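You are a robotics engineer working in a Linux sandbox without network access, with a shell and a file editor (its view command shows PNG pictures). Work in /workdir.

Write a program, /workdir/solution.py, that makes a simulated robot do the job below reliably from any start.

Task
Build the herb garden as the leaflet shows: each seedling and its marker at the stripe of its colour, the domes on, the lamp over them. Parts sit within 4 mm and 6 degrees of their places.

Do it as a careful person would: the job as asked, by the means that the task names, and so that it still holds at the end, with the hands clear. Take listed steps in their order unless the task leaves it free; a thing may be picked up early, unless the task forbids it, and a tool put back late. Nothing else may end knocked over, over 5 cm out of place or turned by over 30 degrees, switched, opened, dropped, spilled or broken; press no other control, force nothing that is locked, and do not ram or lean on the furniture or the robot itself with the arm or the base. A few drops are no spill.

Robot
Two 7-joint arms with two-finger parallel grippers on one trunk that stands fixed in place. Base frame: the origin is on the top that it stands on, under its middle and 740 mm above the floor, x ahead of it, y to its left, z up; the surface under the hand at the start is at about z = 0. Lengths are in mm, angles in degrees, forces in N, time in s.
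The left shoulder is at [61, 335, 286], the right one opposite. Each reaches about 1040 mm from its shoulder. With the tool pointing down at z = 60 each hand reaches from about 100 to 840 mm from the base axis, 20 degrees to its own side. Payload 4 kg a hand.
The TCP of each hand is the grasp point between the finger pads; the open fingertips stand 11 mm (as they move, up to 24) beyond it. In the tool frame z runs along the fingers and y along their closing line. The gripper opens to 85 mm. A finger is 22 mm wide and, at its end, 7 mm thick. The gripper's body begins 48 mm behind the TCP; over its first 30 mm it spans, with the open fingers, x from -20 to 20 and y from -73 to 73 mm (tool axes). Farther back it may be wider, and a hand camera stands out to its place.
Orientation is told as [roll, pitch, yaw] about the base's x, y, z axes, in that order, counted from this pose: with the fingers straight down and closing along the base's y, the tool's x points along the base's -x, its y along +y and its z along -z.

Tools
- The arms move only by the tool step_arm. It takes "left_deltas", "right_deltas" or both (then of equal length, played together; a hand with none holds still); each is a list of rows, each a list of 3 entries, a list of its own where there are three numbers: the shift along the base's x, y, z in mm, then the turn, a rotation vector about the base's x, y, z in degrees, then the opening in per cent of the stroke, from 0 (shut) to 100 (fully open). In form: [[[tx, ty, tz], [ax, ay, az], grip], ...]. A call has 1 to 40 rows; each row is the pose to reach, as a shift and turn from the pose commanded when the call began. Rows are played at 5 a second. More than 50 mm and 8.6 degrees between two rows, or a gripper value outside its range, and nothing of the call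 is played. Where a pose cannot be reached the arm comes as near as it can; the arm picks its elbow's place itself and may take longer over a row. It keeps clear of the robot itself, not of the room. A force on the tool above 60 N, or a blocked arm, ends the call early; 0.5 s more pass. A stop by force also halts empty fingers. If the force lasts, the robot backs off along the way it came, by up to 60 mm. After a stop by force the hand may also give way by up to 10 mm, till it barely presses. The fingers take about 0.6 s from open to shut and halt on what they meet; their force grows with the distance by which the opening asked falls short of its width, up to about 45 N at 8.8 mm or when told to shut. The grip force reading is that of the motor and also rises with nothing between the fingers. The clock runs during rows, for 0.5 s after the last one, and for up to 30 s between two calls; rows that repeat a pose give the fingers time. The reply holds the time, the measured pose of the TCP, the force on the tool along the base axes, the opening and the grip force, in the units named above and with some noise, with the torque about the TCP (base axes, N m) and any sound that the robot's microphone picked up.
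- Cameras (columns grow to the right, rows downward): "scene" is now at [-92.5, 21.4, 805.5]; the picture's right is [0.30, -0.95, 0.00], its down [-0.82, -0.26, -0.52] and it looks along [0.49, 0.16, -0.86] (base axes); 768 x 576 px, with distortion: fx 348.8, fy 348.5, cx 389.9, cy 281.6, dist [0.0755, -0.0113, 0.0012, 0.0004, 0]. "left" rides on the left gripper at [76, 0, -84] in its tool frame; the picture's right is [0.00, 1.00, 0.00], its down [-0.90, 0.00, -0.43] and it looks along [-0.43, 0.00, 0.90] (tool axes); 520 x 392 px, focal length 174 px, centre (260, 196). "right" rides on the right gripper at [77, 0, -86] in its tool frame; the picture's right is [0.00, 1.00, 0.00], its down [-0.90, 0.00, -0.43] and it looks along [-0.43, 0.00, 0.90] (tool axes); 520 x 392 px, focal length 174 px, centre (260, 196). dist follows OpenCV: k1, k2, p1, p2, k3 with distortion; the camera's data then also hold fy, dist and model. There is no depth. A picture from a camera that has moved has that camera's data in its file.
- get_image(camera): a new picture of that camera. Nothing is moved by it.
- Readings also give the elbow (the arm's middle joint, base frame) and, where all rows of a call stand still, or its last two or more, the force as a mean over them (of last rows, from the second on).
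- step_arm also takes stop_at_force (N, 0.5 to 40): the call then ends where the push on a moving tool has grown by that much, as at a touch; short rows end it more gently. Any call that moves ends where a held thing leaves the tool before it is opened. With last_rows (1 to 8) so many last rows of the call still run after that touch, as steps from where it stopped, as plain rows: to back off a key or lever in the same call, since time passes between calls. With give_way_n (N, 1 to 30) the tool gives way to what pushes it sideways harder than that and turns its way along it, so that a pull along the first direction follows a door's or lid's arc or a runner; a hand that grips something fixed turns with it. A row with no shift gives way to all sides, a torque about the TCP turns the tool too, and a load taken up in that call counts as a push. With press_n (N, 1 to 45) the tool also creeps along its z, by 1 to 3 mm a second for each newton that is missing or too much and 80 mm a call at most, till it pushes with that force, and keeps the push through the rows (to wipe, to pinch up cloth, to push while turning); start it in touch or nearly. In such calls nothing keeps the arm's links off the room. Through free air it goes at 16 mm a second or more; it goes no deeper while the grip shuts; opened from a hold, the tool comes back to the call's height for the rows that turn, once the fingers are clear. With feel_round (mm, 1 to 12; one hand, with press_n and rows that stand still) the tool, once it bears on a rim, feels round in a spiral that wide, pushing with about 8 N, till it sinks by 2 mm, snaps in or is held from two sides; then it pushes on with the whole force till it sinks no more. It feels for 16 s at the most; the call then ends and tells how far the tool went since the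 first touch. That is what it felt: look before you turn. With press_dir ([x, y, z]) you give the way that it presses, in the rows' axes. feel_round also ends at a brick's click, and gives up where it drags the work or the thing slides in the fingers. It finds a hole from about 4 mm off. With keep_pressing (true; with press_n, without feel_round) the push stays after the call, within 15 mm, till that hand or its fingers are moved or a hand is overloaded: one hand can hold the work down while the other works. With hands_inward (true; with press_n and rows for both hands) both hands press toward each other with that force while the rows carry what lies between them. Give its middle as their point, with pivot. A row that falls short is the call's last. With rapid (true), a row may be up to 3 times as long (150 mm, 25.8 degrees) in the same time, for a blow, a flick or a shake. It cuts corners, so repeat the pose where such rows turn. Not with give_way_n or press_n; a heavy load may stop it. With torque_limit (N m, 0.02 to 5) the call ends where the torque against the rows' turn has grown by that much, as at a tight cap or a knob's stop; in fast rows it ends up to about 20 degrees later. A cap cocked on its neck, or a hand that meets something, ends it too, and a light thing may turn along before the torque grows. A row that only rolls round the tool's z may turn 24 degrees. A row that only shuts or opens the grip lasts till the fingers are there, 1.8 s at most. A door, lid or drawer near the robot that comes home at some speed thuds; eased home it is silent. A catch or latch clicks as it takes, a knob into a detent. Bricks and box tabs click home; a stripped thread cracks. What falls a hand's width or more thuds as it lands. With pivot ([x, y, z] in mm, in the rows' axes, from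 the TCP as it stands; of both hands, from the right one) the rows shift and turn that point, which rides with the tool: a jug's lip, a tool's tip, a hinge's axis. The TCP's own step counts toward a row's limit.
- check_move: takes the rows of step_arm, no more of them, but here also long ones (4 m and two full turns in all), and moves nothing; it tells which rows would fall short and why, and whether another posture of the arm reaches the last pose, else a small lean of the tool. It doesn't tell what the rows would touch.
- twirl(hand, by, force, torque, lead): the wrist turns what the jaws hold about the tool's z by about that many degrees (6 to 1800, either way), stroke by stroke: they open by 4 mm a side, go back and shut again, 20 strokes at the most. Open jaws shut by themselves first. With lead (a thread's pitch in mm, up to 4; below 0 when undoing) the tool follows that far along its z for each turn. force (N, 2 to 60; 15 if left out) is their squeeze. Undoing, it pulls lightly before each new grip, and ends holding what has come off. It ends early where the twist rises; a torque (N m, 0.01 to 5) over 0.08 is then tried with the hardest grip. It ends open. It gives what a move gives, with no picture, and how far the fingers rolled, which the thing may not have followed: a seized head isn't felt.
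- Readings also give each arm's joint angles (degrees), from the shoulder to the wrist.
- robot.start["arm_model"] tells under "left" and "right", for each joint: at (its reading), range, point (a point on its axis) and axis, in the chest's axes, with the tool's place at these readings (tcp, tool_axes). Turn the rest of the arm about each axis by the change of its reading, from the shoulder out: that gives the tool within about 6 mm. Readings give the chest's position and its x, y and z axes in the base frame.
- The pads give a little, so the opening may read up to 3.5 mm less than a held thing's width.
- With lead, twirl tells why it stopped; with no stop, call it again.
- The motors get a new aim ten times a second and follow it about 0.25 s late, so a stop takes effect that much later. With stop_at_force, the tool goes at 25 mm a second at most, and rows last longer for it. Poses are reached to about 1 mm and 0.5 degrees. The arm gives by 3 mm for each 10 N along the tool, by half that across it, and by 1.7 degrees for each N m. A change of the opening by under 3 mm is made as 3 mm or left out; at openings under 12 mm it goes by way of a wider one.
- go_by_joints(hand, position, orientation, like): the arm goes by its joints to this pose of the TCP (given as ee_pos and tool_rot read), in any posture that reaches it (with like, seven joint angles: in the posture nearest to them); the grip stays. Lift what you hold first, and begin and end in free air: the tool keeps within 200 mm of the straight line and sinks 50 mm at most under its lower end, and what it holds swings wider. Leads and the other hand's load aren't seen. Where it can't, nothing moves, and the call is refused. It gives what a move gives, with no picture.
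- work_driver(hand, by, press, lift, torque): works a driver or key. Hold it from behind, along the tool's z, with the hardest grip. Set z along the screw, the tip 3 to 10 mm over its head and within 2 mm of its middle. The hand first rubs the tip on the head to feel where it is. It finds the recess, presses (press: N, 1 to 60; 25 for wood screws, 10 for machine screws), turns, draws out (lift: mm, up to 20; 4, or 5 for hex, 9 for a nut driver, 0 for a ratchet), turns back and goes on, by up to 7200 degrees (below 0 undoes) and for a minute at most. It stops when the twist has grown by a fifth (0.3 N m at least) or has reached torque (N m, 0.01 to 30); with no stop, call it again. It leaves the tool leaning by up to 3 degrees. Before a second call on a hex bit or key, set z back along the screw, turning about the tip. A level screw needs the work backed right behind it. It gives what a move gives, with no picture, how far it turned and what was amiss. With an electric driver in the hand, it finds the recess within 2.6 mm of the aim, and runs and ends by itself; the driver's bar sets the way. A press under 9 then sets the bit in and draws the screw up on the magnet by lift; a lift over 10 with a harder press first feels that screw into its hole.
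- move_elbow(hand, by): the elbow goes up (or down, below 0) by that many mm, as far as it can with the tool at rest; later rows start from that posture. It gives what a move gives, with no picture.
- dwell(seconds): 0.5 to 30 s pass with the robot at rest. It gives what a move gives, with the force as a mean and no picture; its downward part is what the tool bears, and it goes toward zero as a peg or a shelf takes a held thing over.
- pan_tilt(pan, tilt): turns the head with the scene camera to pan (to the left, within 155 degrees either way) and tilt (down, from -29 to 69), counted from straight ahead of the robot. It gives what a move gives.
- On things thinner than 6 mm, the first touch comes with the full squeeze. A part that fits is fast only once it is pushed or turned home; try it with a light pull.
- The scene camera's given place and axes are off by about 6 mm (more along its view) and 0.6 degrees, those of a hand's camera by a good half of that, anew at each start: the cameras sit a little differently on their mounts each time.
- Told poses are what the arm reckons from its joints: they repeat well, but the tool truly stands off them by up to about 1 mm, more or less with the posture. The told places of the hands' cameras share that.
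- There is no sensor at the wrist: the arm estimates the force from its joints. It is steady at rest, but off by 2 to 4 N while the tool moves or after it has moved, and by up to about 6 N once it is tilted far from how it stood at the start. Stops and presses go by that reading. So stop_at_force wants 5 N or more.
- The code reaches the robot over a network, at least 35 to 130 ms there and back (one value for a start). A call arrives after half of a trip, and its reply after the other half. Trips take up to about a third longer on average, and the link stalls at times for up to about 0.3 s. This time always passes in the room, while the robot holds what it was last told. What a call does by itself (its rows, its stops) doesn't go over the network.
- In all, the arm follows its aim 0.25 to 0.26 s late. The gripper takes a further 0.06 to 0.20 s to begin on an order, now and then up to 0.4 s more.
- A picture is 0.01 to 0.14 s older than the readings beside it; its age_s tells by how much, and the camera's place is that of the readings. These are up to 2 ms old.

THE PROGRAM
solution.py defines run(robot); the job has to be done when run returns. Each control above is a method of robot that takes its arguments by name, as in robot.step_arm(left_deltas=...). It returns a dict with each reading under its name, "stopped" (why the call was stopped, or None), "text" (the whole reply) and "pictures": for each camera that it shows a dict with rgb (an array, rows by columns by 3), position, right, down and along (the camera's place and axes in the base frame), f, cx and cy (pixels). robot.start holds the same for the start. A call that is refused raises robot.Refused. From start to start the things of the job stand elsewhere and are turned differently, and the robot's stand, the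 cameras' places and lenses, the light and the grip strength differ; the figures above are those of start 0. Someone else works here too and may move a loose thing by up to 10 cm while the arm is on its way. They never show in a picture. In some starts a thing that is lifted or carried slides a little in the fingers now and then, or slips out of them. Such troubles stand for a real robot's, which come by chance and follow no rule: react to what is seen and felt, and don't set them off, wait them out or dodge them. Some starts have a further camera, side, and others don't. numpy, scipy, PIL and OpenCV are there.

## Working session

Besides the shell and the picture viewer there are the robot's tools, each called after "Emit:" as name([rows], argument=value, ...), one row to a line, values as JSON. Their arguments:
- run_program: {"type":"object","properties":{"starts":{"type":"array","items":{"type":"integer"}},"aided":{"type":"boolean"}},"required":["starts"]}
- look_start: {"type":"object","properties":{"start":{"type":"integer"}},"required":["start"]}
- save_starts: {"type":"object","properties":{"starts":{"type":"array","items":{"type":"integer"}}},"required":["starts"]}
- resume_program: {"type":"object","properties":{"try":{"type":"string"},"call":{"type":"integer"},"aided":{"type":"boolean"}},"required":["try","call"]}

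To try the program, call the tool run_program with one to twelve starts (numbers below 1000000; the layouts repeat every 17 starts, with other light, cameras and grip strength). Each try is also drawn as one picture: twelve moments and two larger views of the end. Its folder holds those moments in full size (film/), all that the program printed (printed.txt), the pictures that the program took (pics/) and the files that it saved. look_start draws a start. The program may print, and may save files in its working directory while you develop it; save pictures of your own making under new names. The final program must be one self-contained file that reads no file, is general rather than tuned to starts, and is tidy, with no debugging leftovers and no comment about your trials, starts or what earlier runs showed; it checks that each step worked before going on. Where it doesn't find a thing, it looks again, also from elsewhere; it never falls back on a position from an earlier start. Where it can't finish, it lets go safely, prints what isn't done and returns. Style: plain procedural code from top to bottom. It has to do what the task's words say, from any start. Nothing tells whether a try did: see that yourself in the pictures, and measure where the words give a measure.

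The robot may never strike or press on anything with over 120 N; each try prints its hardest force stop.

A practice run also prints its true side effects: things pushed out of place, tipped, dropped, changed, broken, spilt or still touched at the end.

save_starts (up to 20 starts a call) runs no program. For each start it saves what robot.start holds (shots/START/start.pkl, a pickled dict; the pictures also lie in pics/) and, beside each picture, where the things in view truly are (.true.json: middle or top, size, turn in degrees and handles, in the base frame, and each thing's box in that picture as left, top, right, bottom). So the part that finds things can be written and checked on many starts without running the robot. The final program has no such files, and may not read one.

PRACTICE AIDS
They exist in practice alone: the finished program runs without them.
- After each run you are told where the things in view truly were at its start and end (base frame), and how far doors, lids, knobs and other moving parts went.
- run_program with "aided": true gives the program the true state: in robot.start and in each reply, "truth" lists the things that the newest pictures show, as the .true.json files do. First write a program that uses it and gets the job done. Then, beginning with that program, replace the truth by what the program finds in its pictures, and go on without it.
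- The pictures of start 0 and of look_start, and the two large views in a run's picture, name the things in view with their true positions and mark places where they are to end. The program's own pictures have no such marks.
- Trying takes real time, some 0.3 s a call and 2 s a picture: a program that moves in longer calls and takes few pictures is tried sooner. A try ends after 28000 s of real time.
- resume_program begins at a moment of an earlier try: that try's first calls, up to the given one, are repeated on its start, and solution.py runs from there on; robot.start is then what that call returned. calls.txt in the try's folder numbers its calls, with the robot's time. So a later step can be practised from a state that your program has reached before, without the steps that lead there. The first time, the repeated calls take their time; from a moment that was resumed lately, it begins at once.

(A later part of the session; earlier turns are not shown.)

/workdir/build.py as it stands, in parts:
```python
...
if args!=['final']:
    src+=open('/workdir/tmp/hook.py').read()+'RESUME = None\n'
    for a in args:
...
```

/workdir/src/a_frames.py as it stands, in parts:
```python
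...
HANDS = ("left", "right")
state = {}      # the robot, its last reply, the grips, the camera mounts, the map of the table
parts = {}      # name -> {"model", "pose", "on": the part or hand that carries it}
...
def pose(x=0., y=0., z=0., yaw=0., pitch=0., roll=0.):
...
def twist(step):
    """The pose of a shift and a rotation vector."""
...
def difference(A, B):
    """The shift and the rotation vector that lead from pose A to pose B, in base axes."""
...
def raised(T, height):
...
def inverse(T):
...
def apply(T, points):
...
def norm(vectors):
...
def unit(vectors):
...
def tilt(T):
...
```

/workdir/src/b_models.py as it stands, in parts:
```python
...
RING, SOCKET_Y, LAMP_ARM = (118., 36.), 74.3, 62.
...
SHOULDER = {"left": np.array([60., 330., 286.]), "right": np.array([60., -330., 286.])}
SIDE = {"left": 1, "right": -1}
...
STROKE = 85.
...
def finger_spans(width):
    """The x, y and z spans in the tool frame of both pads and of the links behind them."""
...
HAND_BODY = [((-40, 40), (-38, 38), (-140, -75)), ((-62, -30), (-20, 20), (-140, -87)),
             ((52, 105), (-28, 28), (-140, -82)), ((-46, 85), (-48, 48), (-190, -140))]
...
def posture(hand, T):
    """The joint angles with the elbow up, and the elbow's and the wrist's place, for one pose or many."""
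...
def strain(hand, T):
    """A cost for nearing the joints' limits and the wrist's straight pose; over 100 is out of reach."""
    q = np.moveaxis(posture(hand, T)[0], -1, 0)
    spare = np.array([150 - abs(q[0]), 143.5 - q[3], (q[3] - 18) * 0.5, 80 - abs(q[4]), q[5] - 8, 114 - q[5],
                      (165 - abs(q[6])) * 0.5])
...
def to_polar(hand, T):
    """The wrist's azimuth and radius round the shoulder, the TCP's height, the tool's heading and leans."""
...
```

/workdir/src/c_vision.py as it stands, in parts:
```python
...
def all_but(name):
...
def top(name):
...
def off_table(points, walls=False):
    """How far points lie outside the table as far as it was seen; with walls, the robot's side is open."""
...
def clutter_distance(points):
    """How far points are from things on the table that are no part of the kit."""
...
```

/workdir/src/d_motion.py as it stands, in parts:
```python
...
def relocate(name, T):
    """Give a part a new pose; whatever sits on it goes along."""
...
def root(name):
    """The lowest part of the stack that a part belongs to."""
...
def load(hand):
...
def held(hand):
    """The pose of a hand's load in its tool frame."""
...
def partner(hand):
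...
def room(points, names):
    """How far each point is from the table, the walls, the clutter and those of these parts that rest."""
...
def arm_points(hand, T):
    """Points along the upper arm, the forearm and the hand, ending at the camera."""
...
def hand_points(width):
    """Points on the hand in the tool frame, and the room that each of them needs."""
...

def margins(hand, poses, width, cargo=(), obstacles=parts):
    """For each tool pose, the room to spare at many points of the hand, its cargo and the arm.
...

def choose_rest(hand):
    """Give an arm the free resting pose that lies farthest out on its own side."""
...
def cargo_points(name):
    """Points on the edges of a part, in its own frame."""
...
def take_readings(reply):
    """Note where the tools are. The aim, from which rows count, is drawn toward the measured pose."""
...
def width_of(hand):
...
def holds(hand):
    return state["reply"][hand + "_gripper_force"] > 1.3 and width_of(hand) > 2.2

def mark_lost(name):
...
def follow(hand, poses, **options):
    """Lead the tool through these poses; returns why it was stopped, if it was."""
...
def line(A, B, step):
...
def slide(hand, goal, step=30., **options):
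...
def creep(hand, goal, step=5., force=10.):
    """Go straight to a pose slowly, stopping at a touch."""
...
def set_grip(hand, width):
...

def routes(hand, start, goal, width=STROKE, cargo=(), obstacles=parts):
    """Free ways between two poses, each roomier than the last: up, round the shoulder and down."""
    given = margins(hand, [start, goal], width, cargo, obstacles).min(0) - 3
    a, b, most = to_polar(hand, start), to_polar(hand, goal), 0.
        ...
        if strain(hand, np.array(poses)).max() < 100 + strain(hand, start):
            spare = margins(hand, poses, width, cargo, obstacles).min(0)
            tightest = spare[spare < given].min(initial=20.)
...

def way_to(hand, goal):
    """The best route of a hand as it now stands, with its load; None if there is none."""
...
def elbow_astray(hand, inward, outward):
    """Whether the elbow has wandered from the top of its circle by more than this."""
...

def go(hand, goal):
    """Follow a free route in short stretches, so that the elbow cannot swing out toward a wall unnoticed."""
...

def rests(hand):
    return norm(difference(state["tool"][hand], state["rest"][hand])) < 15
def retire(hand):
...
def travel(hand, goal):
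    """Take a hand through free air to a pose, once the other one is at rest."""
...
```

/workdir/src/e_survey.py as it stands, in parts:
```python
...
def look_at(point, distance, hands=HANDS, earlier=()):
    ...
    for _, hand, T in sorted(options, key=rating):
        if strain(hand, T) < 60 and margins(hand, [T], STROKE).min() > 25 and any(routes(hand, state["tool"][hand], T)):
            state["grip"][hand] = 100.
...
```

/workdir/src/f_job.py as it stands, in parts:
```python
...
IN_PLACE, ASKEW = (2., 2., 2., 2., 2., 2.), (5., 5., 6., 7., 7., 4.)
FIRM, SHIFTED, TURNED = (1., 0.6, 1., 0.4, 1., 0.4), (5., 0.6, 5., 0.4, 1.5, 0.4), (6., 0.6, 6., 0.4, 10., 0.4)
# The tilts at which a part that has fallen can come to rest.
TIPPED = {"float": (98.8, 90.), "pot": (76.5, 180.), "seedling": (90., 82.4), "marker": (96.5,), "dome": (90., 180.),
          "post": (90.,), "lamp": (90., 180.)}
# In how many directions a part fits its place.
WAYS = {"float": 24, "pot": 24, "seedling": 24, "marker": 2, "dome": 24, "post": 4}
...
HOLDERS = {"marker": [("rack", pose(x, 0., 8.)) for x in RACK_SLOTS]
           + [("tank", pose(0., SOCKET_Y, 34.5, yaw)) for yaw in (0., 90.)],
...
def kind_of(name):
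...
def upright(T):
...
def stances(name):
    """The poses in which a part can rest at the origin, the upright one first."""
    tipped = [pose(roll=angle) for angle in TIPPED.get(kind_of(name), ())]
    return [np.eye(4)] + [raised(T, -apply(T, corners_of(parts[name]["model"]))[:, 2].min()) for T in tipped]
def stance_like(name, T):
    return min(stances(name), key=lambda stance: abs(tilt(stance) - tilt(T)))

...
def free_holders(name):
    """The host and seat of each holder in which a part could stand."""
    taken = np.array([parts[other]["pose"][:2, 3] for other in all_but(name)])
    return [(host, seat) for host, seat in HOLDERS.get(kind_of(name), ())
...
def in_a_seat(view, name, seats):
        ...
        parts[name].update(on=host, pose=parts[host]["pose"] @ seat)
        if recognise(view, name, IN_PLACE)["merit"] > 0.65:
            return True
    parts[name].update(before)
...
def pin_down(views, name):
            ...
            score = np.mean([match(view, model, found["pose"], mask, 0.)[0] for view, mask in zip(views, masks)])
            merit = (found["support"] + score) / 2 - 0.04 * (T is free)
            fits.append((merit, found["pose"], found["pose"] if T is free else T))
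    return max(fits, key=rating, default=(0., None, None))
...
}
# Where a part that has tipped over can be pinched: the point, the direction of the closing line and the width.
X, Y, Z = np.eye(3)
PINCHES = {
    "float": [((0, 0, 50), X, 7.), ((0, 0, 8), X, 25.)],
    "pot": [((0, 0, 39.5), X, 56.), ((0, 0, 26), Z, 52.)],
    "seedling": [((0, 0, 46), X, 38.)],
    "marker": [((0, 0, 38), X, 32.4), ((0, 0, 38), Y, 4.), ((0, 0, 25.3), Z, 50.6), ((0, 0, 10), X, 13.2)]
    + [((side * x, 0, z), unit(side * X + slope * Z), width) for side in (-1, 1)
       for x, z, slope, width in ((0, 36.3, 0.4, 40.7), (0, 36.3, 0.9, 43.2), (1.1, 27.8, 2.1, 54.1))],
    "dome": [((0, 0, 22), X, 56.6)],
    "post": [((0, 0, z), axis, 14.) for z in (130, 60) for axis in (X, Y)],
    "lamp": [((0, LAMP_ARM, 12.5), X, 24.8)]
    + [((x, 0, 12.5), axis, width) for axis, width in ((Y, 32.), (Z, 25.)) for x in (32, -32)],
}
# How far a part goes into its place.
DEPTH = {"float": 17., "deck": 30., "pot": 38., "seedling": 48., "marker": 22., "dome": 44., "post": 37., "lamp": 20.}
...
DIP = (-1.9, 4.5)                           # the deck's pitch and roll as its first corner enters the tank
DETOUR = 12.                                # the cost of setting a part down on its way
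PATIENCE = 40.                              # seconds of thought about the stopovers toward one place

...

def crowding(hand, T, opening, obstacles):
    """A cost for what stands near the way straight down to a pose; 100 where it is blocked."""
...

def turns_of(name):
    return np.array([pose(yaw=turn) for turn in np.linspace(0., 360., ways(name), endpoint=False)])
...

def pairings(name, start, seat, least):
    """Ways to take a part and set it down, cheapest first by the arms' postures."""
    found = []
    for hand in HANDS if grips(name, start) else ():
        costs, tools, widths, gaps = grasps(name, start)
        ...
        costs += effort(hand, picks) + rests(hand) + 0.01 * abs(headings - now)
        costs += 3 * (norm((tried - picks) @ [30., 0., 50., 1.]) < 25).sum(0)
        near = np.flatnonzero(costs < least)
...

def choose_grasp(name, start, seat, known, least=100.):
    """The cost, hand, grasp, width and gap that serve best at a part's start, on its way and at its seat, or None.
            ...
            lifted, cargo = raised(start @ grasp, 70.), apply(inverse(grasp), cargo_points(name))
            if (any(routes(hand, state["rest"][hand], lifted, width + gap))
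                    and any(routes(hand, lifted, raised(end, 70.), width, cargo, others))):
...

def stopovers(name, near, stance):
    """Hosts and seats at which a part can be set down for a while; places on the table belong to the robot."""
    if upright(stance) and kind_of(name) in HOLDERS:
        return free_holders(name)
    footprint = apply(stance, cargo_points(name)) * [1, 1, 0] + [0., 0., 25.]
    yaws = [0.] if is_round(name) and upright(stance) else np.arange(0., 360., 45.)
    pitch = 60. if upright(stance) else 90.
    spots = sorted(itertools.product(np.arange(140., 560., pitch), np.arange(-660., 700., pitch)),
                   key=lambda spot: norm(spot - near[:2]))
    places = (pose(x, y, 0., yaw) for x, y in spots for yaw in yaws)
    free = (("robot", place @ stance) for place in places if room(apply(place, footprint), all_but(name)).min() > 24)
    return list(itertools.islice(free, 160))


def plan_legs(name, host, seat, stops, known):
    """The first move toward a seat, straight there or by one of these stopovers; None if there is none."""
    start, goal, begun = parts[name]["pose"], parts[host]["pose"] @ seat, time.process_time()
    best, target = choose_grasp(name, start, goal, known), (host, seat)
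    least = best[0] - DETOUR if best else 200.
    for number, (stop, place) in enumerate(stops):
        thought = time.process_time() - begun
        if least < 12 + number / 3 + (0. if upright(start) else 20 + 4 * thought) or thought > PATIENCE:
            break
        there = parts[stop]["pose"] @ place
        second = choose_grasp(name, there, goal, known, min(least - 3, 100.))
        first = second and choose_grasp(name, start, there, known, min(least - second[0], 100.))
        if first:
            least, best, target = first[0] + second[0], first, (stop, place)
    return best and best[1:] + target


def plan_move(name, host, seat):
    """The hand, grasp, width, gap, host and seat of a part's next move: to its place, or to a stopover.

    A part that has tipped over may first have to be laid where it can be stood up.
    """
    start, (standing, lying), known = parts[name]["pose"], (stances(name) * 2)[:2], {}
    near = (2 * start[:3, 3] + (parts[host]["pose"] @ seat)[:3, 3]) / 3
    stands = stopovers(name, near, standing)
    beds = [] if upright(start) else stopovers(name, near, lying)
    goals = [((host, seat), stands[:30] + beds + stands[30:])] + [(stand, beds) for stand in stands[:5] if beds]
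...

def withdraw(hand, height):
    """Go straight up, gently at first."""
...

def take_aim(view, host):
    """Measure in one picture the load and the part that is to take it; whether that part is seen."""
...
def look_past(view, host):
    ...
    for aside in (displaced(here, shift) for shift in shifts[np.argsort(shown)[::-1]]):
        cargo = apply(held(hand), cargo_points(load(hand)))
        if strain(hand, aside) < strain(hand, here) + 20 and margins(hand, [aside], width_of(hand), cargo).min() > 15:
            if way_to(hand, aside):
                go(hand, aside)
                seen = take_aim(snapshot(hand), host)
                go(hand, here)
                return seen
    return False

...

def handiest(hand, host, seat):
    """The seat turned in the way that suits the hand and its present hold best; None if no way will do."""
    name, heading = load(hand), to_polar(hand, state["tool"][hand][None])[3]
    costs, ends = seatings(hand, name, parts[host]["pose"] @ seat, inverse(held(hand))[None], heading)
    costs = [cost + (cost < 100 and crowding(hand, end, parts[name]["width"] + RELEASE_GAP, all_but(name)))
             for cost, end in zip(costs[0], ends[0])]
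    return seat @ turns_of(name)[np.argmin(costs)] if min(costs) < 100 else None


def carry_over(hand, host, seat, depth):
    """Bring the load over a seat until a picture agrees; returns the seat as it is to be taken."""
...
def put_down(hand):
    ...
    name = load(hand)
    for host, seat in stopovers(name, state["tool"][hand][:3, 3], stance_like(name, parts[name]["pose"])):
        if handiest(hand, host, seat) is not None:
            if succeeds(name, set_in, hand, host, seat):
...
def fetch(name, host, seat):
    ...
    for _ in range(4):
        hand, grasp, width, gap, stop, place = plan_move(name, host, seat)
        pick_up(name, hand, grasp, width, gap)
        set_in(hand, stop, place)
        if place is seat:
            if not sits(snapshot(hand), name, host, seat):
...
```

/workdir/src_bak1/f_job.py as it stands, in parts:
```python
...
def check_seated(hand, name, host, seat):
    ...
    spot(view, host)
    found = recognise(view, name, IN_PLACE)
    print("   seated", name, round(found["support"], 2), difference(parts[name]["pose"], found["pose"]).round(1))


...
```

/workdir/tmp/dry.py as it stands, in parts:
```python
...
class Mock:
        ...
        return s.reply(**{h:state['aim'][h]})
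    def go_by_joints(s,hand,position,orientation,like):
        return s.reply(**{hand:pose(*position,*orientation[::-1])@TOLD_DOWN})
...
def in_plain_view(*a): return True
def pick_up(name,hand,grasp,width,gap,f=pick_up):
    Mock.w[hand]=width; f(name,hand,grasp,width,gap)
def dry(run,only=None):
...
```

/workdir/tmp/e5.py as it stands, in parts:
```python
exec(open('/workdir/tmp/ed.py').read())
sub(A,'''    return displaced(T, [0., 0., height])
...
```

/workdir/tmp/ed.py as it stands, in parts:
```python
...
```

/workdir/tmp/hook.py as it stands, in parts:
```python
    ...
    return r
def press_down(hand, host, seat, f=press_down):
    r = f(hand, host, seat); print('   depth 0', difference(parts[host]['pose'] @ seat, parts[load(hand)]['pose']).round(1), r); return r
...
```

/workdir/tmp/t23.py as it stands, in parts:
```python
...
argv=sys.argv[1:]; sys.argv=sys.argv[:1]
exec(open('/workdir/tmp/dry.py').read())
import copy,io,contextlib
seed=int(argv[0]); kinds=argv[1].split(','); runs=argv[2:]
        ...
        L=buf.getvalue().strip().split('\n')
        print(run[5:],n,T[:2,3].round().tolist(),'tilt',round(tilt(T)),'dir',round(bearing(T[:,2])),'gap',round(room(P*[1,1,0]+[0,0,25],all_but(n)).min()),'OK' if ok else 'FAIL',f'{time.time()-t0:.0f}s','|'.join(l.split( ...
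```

```bash
cd /workdir && rm -rf src_bak4 && cp -r src src_bak4 && python3 - <<'EOF'
exec(open('tmp/ed.py').read())
sub(B,'spare = np.array([150 - abs(q[0]),','spare = np.array([105 - abs(q[0]),')
# ---- motion
between(D,'def margins(hand','def choose_rest','''def margins(hand, poses, width, cargo=(), obstacles=parts, other="rest"):
    """For each tool pose, the room to spare at many points of the hand, its cargo and the arm.

    other: whether the other arm is taken at its "rest" or where its "tool" now is.
    """
    points = np.vstack([hand_points(width), np.pad(np.reshape(cargo, (-1, 3)), ((0, 0), (0, 1)))])
    spare = room(np.vstack([apply(T, points[:, :3]) for T in poses]), obstacles).reshape(len(poses), -1) - points[:, 3]
    arms, shoulder = arm_points(hand, np.array(poses))[:, 3:].reshape(-1, 3), SHOULDER[partner(hand)]
    rival = np.vstack([arm_points(partner(hand), state[other][partner(hand)]), shoulder, shoulder - [0., 0., 100.]])
    around = np.minimum(clutter_distance(arms), -off_table(arms, walls=True)).reshape(len(poses), -1)[:, :7] - 65
    apart = np.minimum(norm(arms[:, None] - rival).min(1) - 140, norm(arms[:, :2]) - 85).reshape(len(poses), -1)
    return np.hstack([spare, around, apart])


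''')
sub(D,'def routes(hand, start, goal, width=STROKE, cargo=(), obstacles=parts):','def routes(hand, start, goal, width=STROKE, cargo=(), obstacles=parts, other="rest"):')
sub(D,'given = margins(hand, [start, goal], width, cargo, obstacles).min(0) - 3','given = margins(hand, [start, goal], width, cargo, obstacles, other).min(0) - 3')
sub(D,'spare = margins(hand, poses, width, cargo, obstacles).min(0)','spare = margins(hand, poses, width, cargo, obstacles, other).min(0)')
between(D,'def way_to(hand, goal):','def go_by_joints','''def cargo_of(hand):
    """Points on a hand's load in its tool frame."""
    return apply(held(hand), cargo_points(load(hand))) if load(hand) else ()


def way_to(hand, goal):
    """The best route of a hand as it now stands, with its load; None if there is none."""
    width = width_of(hand) if load(hand) else state["grip"][hand] * STROKE / 100
    return [None, *routes(hand, state["tool"][hand], goal, width, cargo_of(hand), parts, "tool")][-1]


''')
between(D,'def go(hand, goal):','def rests(hand):','''def retrace(hand, poses):
    """Go back along a route from its pose that lies nearest to the tool."""
    reached = np.argmin([norm(difference(state["tool"][hand], T)) for T in poses])
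    follow(hand, line(state["aim"][hand], poses[reached], 20.) + poses[:reached][::-1])


def go(hand, goal):
    """Follow a free route in short stretches, so that the elbow cannot swing out toward a wall unnoticed."""
    if elbow_astray(hand, 100., 45.) and not load(hand) and rests(partner(hand)):
        high = raised(state["tool"][hand], max(0., 280. - state["tool"][hand][2, 3]))
        if strain(hand, high) < 100 and margins(hand, [high], STROKE).min() > 40:
            slide(hand, high, 44.)
            go_by_joints(hand, high)
    poses = way_to(hand, goal)
    if poses is None and goal is not state["rest"][hand]:
        retire(hand)
        poses = way_to(hand, goal)
    if poses is None:
        raise RuntimeError(f"no free way for the {hand} hand")
    start = state["aim"][hand]
    for stretch in np.array_split(poses, 1 + len(poses) // 11):
        stopped = follow(hand, list(stretch))
        if stopped or norm(difference(state["tool"][hand], stretch[-1])[:3]) > 10:
            retrace(hand, [start] + poses)
            raise RuntimeError(f"the {hand} hand did not arrive: {stopped or 'it is held up'}")
        if elbow_astray(hand, 170., 70.):
            take_readings(state["robot"].move_elbow(hand=hand, by=150.))


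''')
sub(D,'width_of(hand) > 2.2','width_of(hand) > 1.5')
sub(E,'''        if strain(hand, T) < 60 and margins(hand, [T], STROKE).min() > 25 and any(routes(hand, state["tool"][hand], T)):''',
'''        if strain(hand, T) < 60 and margins(hand, [T], STROKE).min() > 25 and any(routes(hand, state["rest"][hand], T)):''')
# ---- job
sub(F,'''# The tilts at which a part that has fallen can come to rest.
TIPPED = {"float": (98.8, 90.), "pot": (76.5, 180.), "seedling": (90., 82.4), "marker": (96.5,), "dome": (90., 180.),
          "post": (90.,), "lamp": (90., 180.)}
''','''# The tilts, and the turns about its own axis, at which a part that has fallen can come to rest.
TIPPED = {"float": [(98.8, 0.), (90., 0.)], "pot": [(76.5, 0.), (180., 0.)], "seedling": [(90., 0.), (82.4, 0.)],
          "marker": [(96.5, 0.), (90., 90.)], "dome": [(90., 0.), (180., 0.)], "post": [(90., 0.)],
          "lamp": [(90., 0.), (180., 0.)]}
''')
sub(F,'tipped = [pose(roll=angle) for angle in TIPPED.get(kind_of(name), ())]','tipped = [pose(roll=angle) @ pose(yaw=spin) for angle, spin in TIPPED.get(kind_of(name), ())]')
sub(F,'''    return min(stances(name), key=lambda stance: abs(tilt(stance) - tilt(T)))''','''    return min(stances(name), key=lambda stance: abs(tilt(stance) - tilt(T)) + 45 * abs(stance[2, 0] - abs(T[2, 0])))''')
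sub(F,'''    taken = np.array([parts[other]["pose"][:2, 3] for other in all_but(name)])''','''    taken = np.array([parts[other]["pose"][:2, 3] for other in all_but(name) if kind_of(other) in HOLDERS])''')
sub(F,'''        if recognise(view, name, IN_PLACE)["merit"] > 0.65:
''','''        found = recognise(view, name, IN_PLACE)
        if found["merit"] > 0.65 and found["count"] > 30:
''')
sub(F,'''            merit = (found["support"] + score) / 2 - 0.04 * (T is free)
''','''            off = difference(laid_flat(name, found["pose"]), found["pose"])
            nearly_flat = abs(off[2]) < 6 and abs(tilt(found["pose"]) - tilt(stance_like(name, found["pose"]))) < 10
            merit = (found["support"] + score) / 2 - (T is free) * (0.15 if nearly_flat else 0.04)
''')
between(F,'# Where a part that has tipped over can be pinched','# How far a part goes','''# Where a part that has tipped over can be pinched: the point, the direction of the closing line and the width.
X, Y, Z = np.eye(3)
PINCHES = {
    "float": [((0, 0, 8), X, 25.), ((0, 0, 34), X, 7.)],
    "pot": [((0, 0, 39.5), X, 56.), ((0, 0, 26), Z, 52.)],
    "seedling": [((0, 0, 44), X, 38.)],
    "marker": [((0, 0, 31), X, 34.), ((0, 0, 9), X, 14.), ((0, 0, 9), Y, 3.), ((0, 0, 38), Y, 4.)]
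    + [((0, 0, 36), unit(side * X + slope * Z), width) for slope, width in ((0.4, 42.), (0.9, 44.)) for side in (-1, 1)]
    + [((0, 0, 25), Z, 50.)],
    "dome": [((0, 0, 22), X, 56.6)],
    "post": [((0, 0, z), axis, 14.) for z in (85, 40, 150) for axis in (X, Y)],
    "lamp": [((x, 0, 12.5), axis, width) for axis, width in ((Y, 32.), (Z, 25.)) for x in (45, -45)]
    + [((0, LAMP_ARM, 12.5), X, 24.8)],
}
''')
sub(F,'''PATIENCE = 40.                              # seconds of thought about the stopovers toward one place''','''PATIENCE = 60.                              # seconds of thought about the stopovers toward one place''')
between(F,'def crowding(','def turns_of','''def crowding(hand, T, opening, obstacles, least=0.3):
    """A cost for what stands near the way straight down to a pose; 100 where it leaves less than the least room."""
    if margins(hand, [T], opening, (), obstacles).min() < least:
        return 100.
    spare = margins(hand, [raised(T, height) for height in (7., 35., 90., 150.)], opening, (), obstacles).min()
    return 100. if spare < least else 5 * max(0., 7. - spare)


def skyline(point):
    """The height that clears the garden near a point, and all loose parts anywhere."""
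    near = norm(point[:2] - parts["tank"]["pose"][:2, 3]) < 300
    return max([85.] + [top(name) for name in parts if near and root(name) == "tank" and name != "post"])


def hover(T):
    """The pose above a grasp from which the part is looked at."""
    return raised(T, max(45., skyline(T[:3, 3]) + 40 - T[2, 3]))


''')
sub(F,'def pairings(name, start, seat, least):','def pairings(name, start, seat, least, hands):')
sub(F,'for hand in HANDS if grips(name, start) else ():','for hand in hands if grips(name, start) else ():')
sub(F,'costs += 3 * (norm((tried - picks)','costs += 5 * (norm((tried - picks)')
sub(F,'def choose_grasp(name, start, seat, known, least=100.):','def choose_grasp(name, start, seat, known, least=100., hands=HANDS):')
sub(F,'pairings(name, start, seat, least):\n        if','pairings(name, start, seat, least, hands):\n        if')
sub(F,'''if (any(routes(hand, state["rest"][hand], lifted, width + gap))''','''if (any(routes(hand, state["rest"][hand], hover(start @ grasp), width + gap))''')
between(F,'def stopovers(','def withdraw(','''def stopovers(name, near, stance):
    """Hosts and seats at which a part can be set down for a while; places on the table belong to the robot."""
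    if upright(stance) and kind_of(name) in HOLDERS:
        return free_holders(name)
    footprint = apply(stance, cargo_points(name)) * [1, 1, 0] + [0., 0., 25.]
    yaws = [0.] if is_round(name) and upright(stance) else np.arange(0., 360., 45.)
    spots = sorted(itertools.product(np.arange(140., 560., 60.), np.arange(-660., 700., 60.)),
                   key=lambda spot: norm(spot - near[:2]))
    places = (pose(x, y, 0., yaw) for x, y in spots for yaw in yaws)
    free = (("robot", place @ stance) for place in places if room(apply(place, footprint), all_but(name)).min() > 24)
    return list(itertools.islice(free, 160))


def out_of_reach(name):
    """Give up a plan; a loose part is then looked at anew."""
    if parts[name]["on"] is None:
        mark_lost(name)
    raise RuntimeError("no hand can take it to its place")


def plan_move(name, host, seat):
    """The hand, grasp, width, gap, host and seat of a standing part's next move: to its place, or to a stopover."""
    start, goal, known, begun = parts[name]["pose"], parts[host]["pose"] @ seat, {}, time.process_time()
    best, target = choose_grasp(name, start, goal, known), (host, seat)
    least = best[0] - DETOUR if best else 200.
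    for number, (stop, place) in enumerate(stopovers(name, (2 * start[:3, 3] + goal[:3, 3]) / 3, np.eye(4))):
        if least < 12 + number / 3 or time.process_time() > begun + PATIENCE:
            break
        there = parts[stop]["pose"] @ place
        second = choose_grasp(name, there, goal, known, min(least - 3, 100.))
        first = second and choose_grasp(name, start, there, known, min(least - second[0], 100.))
        if first:
            least, best, target = first[0] + second[0], first, (stop, place)
    return best[1:] + target if best else out_of_reach(name)


def plan_pinch(name, goal):
    """The hand, grasp, width and gap for a part that has tipped over; the other hand is to take it to its goal."""
    start, (costs, tools, _, _), plans = parts[name]["pose"], grasps(name, np.eye(4)), []
    for hand in HANDS:
        onward = (seatings(partner(hand), name, goal, tools, 0 * costs)[0].min(1) + costs).min()
        best = choose_grasp(name, start, raised(start, 100.), {}, hands=[hand])
        plans += [(best[0] + min(onward, 50.), *best[1:])] if best else []
    return min(plans, key=rating)[1:] if plans else out_of_reach(name)


def fingers_apart(grasp, width, other_grasp, opening):
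    """The least room between a hand that holds a part and an open one that comes or goes, by their grasps."""
    boxes = np.sort(sum(finger_spans(width), HAND_BODY))
    points = np.vstack([apply(inverse(grasp) @ other_grasp @ pose(z=-back), hand_points(opening)[:, :3])
                        for back in (0., 25., 50.)])[:, None]
    return np.maximum(boxes[..., 0] - points, points - boxes[..., 1]).max(2).min()


def takeovers(giver, goal):
    """The costs, grasps, widths and gaps with which the other hand can take a load and set it down, cheapest first."""
    name, pinch, found = load(giver), inverse(held(giver)), []
    costs, tools, widths, gaps = grasps(name, np.eye(4))
    costs += np.minimum(seatings(partner(giver), name, goal, tools, 0 * costs)[0].min(1), 60.)
    for k in np.argsort(costs):
        apart = min(fingers_apart(pinch, width_of(giver), tools[k], widths[k] + gaps[k]),
                    fingers_apart(tools[k], widths[k], pinch, width_of(giver) + RELEASE_GAP))
        if apart > 2.5 and len(found) < 16:
            onward = best_turn(partner(giver), name, goal, tools[k], widths[k])[0]
            found.append((costs[k] + 0.5 * min(onward, 100.) + 3 * max(0., 7. - apart), tools[k], widths[k], gaps[k]))
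    return sorted(found, key=rating)


def plan_meeting(giver, goal):
    """Where the giver is to hold out its load, and the grasp, width and gap with which the other hand takes it."""
    taker, pinch, back, plans = partner(giver), inverse(held(giver)), pose(z=-STANDOFF), []
    turns = np.array([pose(yaw=SIDE[taker] * yaw, pitch=lean) @ pose(yaw=spin) for yaw in range(40, 150, 25)
                      for lean in range(15, 100, 15) for spin in range(0, 360, 20)]) @ pose(*-pinch[:3, 3])
    spots = np.array([pose(*spot) for spot in itertools.product((340, 420, 500), (-90, 0, 90), (250, 320))])
    places = (spots[:, None] @ turns).reshape(-1, 4, 4)
    for cost, grasp, width, gap in takeovers(giver, goal)[:8]:
        for hand, tools in ((giver, places @ pinch), (taker, places @ grasp)):
            inward = -SIDE[hand] * tools[:, 1, 2]
            cost += np.maximum(strain(hand, tools), strain(hand, tools @ back)) + 100 * (inward < 0.2)
            cost += 0.004 * (180 - tilt(tools)) ** 2 + 0.02 * abs(posture(hand, tools)[0][:, [4, 6]]).sum(1)
        plans += [(cost[k], places[k], grasp, width, gap) for k in np.argsort(cost)[:12] if cost[k] < 190]
    for _, place, grasp, width, gap in sorted(plans, key=rating):
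        offer, ready = place @ pinch, place @ grasp @ back
        spare = min(margins(giver, [offer, offer @ back], width_of(giver), cargo_of(giver)).min(),
                    margins(taker, [place @ grasp, ready], width + gap).min())
        if spare > 15 and max(strain(giver, offer), strain(taker, ready)) < 60 and way_to(giver, offer):
            if any(routes(taker, state["rest"][taker], ready, width + gap)):
                return offer, grasp, width, gap
    raise RuntimeError("the other hand cannot take it over from this hold")


# ---------------------------------------------------------------- picking up and setting in

''')
sub(F,'DETOUR = 12. ','STANDOFF = 90.                              # from how far a hand comes in when a part changes hands\nDETOUR = 12. ')
between(F,'def pick_up(','def take_aim(','''def take_hold(name, hand, grasp, width, gap):
    """Close the fingers on a part; whether they hold it. One that has tipped over may be held anyhow."""
    slide(hand, parts[name]["pose"] @ grasp, 3.)
    set_grip(hand, width - SQUEEZE.get(kind_of(name), STROKE))
    if not holds(hand):
        follow(hand, [state["aim"][hand]] * 2)
    anyhow = parts[name]["on"] is None and not upright(parts[name]["pose"])
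    if not holds(hand) or not (anyhow or -SQUEEZE.get(kind_of(name), 6.) < width_of(hand) - width < 2.5):
        set_grip(hand, width + gap)
        return False
    off = difference(np.eye(4), inverse(state["tool"][hand]) @ parts[name]["pose"] @ grasp)
    hold = twist(off * [1, 0, 1, 0, 1, 0]) @ inverse(grasp)
    parts[name].update(on=hand, pose=state["tool"][hand] @ hold, hold=hold, width=max(width, width_of(hand)))
    return True


def pick_up(name, hand, grasp, width, gap):
    """Look at a part from above, take it with this grasp and lift it."""
    planned = parts[name]["pose"] @ grasp
    state["tried"].append(planned)
    state["grip"][hand] = min(100., 100 * (width + gap) / STROKE)
    travel(hand, hover(planned))
    review(look_again(hand, name), planned[:3, 3])
    goal = parts[name]["pose"] @ grasp
    if norm(difference(planned, goal)) > 12 or margins(hand, [goal], width + gap).min() < -1:
        raise RuntimeError("it, or something beside it, is not where it was first seen")
    slide(hand, raised(goal, state["tool"][hand][2, 3] - goal[2, 3]))
    if creep(hand, raised(goal, 4.)):
        raise RuntimeError("the fingers met something on the way down")
    look_again(hand, name)
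    if norm(difference(goal, parts[name]["pose"] @ grasp)[:3]) > 6:
        raise RuntimeError("it is not between the fingers")
    if not take_hold(name, hand, grasp, width, gap):
        parts[anchor(name)]["lost"] = True
        raise RuntimeError("the fingers did not get hold of it")
    withdraw(hand, 60.)


def hand_over(giver, goal):
    """Pass a part that was taken up lying to the other hand, which grasps it as if it stood; returns that hand."""
    name, taker = load(giver), partner(giver)
    if not measure_load(snapshot(giver)):
        raise RuntimeError("it does not sit in the fingers as it should")
    offer, grasp, width, gap = plan_meeting(giver, goal)
    travel(giver, offer)
    measure_load(snapshot(giver))
    state["grip"][taker] = min(100., 100 * (width + gap) / STROKE)
    ready, loose = parts[name]["pose"] @ grasp @ pose(z=-STANDOFF), width_of(giver) + RELEASE_GAP
    go(taker, ready)
    for short in (45., 8.):
        stopped = creep(taker, parts[name]["pose"] @ grasp @ pose(z=-short))
        found = recognise(snapshot(taker), name, IN_PLACE)
        if stopped:
            break
        if found["merit"] > 0.45:
            relocate(name, found["pose"])
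    if stopped or not take_hold(name, taker, grasp, width, gap):
        slide(taker, ready, 15.)
        raise RuntimeError("the other hand did not get hold of it")
    parts[name]["stance"] = np.eye(4)
    set_grip(giver, loose)
    slide(giver, state["aim"][giver] @ pose(z=-STANDOFF), 12.)
    retire(giver)
    return taker


''')
between(F,'def handiest(','def carry_over','''def handiest(hand, host, seat):
    """The seat turned in the way that suits the hand and its present hold best; None if no way will do."""
    name = load(hand)
    cost, turn = best_turn(hand, name, parts[host]["pose"] @ seat, inverse(held(hand)), parts[name]["width"])
    return seat @ turn if cost < 100 else None


''')
sub(F,'def pairings(','''def best_turn(hand, name, seat, grasp, width):
    """The least cost of setting a part down from one grasp, and the part's turn in its seat."""
    costs, ends = seatings(hand, name, seat, grasp[None], to_polar(hand, state["tool"][hand][None])[3])
    costs = [cost + (cost < 100 and crowding(hand, end, width + RELEASE_GAP, all_but(name), -2.))
             for cost, end in zip(costs[0], ends[0])]
    return min(costs), turns_of(name)[np.argmin(costs)]


def pairings(''')
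sub(F,'''        cargo = apply(held(hand), cargo_points(load(hand)))
        if strain(hand, aside) < strain(hand, here) + 20 and margins(hand, [aside], width_of(hand), cargo).min() > 15:
            if way_to(hand, aside):
                go(hand, aside)
                seen = take_aim(snapshot(hand), host)
                go(hand, here)
                return seen
''','''        spare = margins(hand, [aside], width_of(hand), cargo_of(hand)).min()
        if strain(hand, aside) < strain(hand, here) + 20 and spare > 15 and way_to(hand, aside):
            go(hand, aside)
            seen = take_aim(snapshot(hand), host)
            go(hand, here)
            return seen
''')
sub(F,'''stance_like(name, parts[name]["pose"])):
        if handiest''','''stance_like(name, parts[name].get("stance", np.eye(4)))):
        if handiest''')
sub(F,'''        hand, grasp, width, gap, stop, place = plan_move(name, host, seat)
        pick_up(name, hand, grasp, width, gap)
        set_in(hand, stop, place)
''','''        if upright(parts[name]["pose"]):
            hand, *pick, stop, place = plan_move(name, host, seat)
            pick_up(name, hand, *pick)
        else:
            hand, *pick = plan_pinch(name, parts[host]["pose"] @ seat)
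            pick_up(name, hand, *pick)
            hand, stop, place = hand_over(hand, parts[host]["pose"] @ seat), host, seat
        set_in(hand, stop, place)
''')
# hook + dry
sub('/workdir/tmp/hook.py','def press_down(','''def plan_pinch(name, goal, f=plan_pinch):
    t = time.time(); r = h, g, w, gap = f(name, goal)
    print(f"    grasp {name} PINCH {h} {to_polar(h, parts[name]['pose'] @ g).round().astype(int).tolist()} at {g[:3, 3].round().astype(int).tolist()} w{w:.0f}+{gap:.0f} {time.time() - t:.1f}s"); return r
def plan_meeting(giver, goal, f=plan_meeting):
    t = time.time(); r = offer, g, w, gap = f(giver, goal); T = offer @ held(giver) @ g
    print(f"    grasp {load(giver)} MEET at {offer[:3, 3].round().astype(int).tolist()} leans {180 - tilt(offer):.0f} {180 - tilt(T):.0f} own {180 - tilt(g):.0f} q {posture(giver, offer)[0][4:].round().astype(int).tolist()} {posture(partner(giver), T)[0][4:].round().astype(int).tolist()} w{w:.0f}+{gap:.0f} {time.time() - t:.1f}s"); return r
def press_down(''')
sub('/workdir/tmp/dry.py','''def pick_up(name,hand,grasp,width,gap,f=pick_up):
    Mock.w[hand]=width; f(name,hand,grasp,width,gap)''','''def take_hold(name,hand,grasp,width,gap,f=take_hold):
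    Mock.w[hand]=width; return f(name,hand,grasp,width,gap)
def recognise(*a): return dict(merit=0.)''')
sub('/workdir/tmp/t23.py',"""'|'.join(l.split('grasp '+n)[-1].split(' [')[0].strip()+(' VIA '+l.split('VIA ')[1][:5]+l[-3:] if 'VIA' in l else '') for l in L)""","""'|'.join(re.sub(r'\\[(-?\\d+, ){5}-?\\d+\\] |at \\[.*?\\] (?=lea)','',l.split('grasp '+n)[-1].strip()) for l in L)""")
sub('/workdir/tmp/t23.py','import copy,io,contextlib','import copy,io,contextlib,re')
EOF
python3 build.py; (timeout 300 python3 tmp/t23.py 1 marker $(awk '{print $2}' tmp/layouts.txt | head -9) > tmp/o1.txt 2>&1 &) ; timeout 300 python3 tmp/t23.py 2 float,pot,lamp,post,seedling,dome runs/021_start52 runs/022_start53 runs/022_start62 > tmp/o2.txt 2>&1; cut -c1-230 tmp/o1.txt; cut -c1-230 tmp/o2.txt
```

```text
2141 lines
022_start51 thyme marker [409.0, 400.0] tilt 96 dir 104 gap 25 OK 1s PINCH left at [0, 23, 3] w14+16 0.4s|MEET leans 59 49 own 30 q [-55, 83, -15] [-66, 30, 8] w4+16 0.5s
022_start51 chives marker [203.0, 113.0] tilt 96 dir 105 gap 25 OK 1s PINCH left at [0, 23, 3] w14+16 0.2s|MEET leans 52 59 own 15 q [-62, 61, -56] [-59, 81, 25] w4+16 0.6s
021_start52 chives marker [271.0, -41.0] tilt 96 dir 75 gap -4 FAIL 2s chives marker: no hand can take it to its place
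022_start53 chives marker [328.0, 270.0] tilt 90 dir 93 gap 25 FAIL 0s PINCH left at [13, 2, 25] w50+16 0.2s|chives marker: the other hand cannot take it over from this hold
021_start54 chives marker [448.0, -64.0] tilt 96 dir -21 gap 4 OK 1s PINCH left at [0, 23, 3] w14+16 0.3s|MEET leans 52 59 own 15 q [-56, 71, 116] [-63, 74, 36] w4+16 0.6s
021_start55 basil marker [447.0, 185.0] tilt 96 dir -134 gap 25 OK 1s PINCH left at [0, 18, 29] w34+16 0.1s|MEET leans 38 60 own 0 q [3, 26, 10] [-57, 83, 52] w4+16 0.6s
021_start55 chives marker [366.0, -28.0] tilt 96 dir -131 gap -2 FAIL 2s chives marker: no hand can take it to its place
021_start56 chives marker [242.0, 263.0] tilt 90 dir -153 gap 25 FAIL 0s PINCH right at [13, -2, 25] w50+16 0.2s|chives marker: the other hand cannot take it over from this hold
021_start57 chives marker [420.0, -122.0] tilt 96 dir -88 gap 12 FAIL 2s chives marker: no hand can take it to its place
022_start58 chives marker [405.0, 316.0] tilt 96 dir 145 gap 18 FAIL 1s PINCH left at [-2, 21, 25] w50+16 0.6s|chives marker: the other hand cannot take it over from this hold
022_start59 thyme marker [472.0, 238.0] tilt 96 dir -17 gap 4 OK 1s PINCH left at [-1, 19, 35] w44+16 0.1s|MEET leans 57 38 own 30 q [-60, 72, -57] [-49, 41, -6] w4+16 0.5s
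022_start59 chives marker [488.0, 269.0] tilt 90 dir 51 gap 25 FAIL 1s PINCH left at [11, 0, 25] w50+16 0.2s|chives marker: the other hand cannot take it over from this hold
021_start52 float [413.0, 118.0] tilt 99 dir 126 gap 5 OK 4s PINCH left at [0, 23, 28] w7+16 0.3s|MEET leans 55 51 own 15 q [-52, 85, -49] [-63, 50, 42] w7+16 3.8s
021_start52 pot 2 [554.0, -470.0] tilt 76 dir 112 gap 25 OK 5s PINCH right at [0, 9, 42] w56+16 0.2s|MEET leans 47 30 own 0 q [-63, 52, -56] [-31, 57, -4] w47+16 4.1s
021_start52 chives seedling [322.0, -229.0] tilt 90 dir 51 gap 25 OK 4s PINCH right at [0, 13, 44] w38+16 0.1s|MEET leans 46 45 own 0 q [-49, 71, 88] [-47, 74, 8] w38+16 3.8s
021_start52 dome 2 [309.0, -232.0] tilt 180 dir -52 gap 12 FAIL 10s PINCH right at [1, -1, 10] w57+16 0.3s|dome 2: the other hand cannot take it over from this hold
021_start52 post [401.0, 130.0] tilt 90 dir 56 gap 23 OK 1s PINCH left at [0, 19, 85] w14+16 0.1s|MEET leans 46 30 own 15 q [-43, 81, -45] [11, 34, -6] w14+16 0.9s
021_start52 lamp [369.0, -11.0] tilt 90 dir 2 gap 20 OK 1s PINCH left at [0, 76, 13] w25+16 0.1s|MEET leans 61 30 own 0 q [-46, 88, -28] [27, 22, 57] w32+16 0.9s
022_start53 float [135.0, 47.0] tilt 99 dir 128 gap 18 FAIL 3s PINCH left at [0, 23, 28] w7+16 0.3s|MEET leans 69 45 own 0 q [-61, 87, -28] [-36, 24, -17] w7+16 2.9s|float: its place cannot be reached with this hold
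022_start53 pot 1 [373.0, 37.0] tilt 76 dir -21 gap 25 FAIL 2s PINCH left at [0, 9, 42] w56+16 0.1s|pot 1: the other hand cannot take it over from this hold
022_start53 pot 2 [293.0, -295.0] tilt 76 dir -124 gap 25 FAIL 3s PINCH right at [2, 13, 26] w52+16 0.1s|MEET leans 45 30 own 15 q [-48, 68, -134] [-10, 29, 25] w47+16 2.9s|pot 2: no free way for the right hand
022_start53 chives seedling [165.0, 25.0] tilt 90 dir -59 gap 25 OK 4s PINCH left at [0, 13, 44] w38+16 0.1s|MEET leans 46 45 own 0 q [-49, 71, 88] [-47, 74, 8] w38+16 3.6s
022_start53 dome 2 [263.0, 41.0] tilt 90 dir -3 gap 16 FAIL 1s dome 2: no hand can take it to its place
022_start53 post [354.0, 297.0] tilt 90 dir 176 gap 25 OK 1s PINCH left at [0, 21, 82] w14+16 0.1s|MEET leans 46 45 own 15 q [-65, 37, -69] [-49, 70, -50] w14+16 0.9s
022_start53 lamp [422.0, 176.0] tilt 180 dir 16 gap 25 OK 2s PINCH left at [45, 0, -1] w32+16 0.1s|MEET leans 105 68 own 15 q [-74, 101, 137] [-76, 72, 70] w32+16 1.8s
022_start62 float [299.0, 182.0] tilt 99 dir 154 gap 7 FAIL 1s float: no hand can take it to its place
022_start62 pot 2 [105.0, 164.0] tilt 76 dir 174 gap 25 OK 4s PINCH right at [0, 12, 41] w56+16 0.2s|MEET leans 47 44 own 15 q [-51, 69, 108] [-48, 70, 11] w47+16 3.4s
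022_start62 thyme seedling [301.0, -248.0] tilt 82 dir 125 gap 25 OK 5s PINCH right at [0, 15, 44] w38+16 1.4s|MEET leans 47 49 own 30 q [-51, 70, -39] [-61, 51, 21] w38+16 3.2s
022_start62 chives seedling [358.0, 137.0] tilt 82 dir 126 gap 9 OK 4s PINCH left at [0, 13, 46] w38+16 0.1s|MEET leans 38 45 own 0 q [-40, 76, -64] [-48, 33, -11] w38+16 3.5s
```

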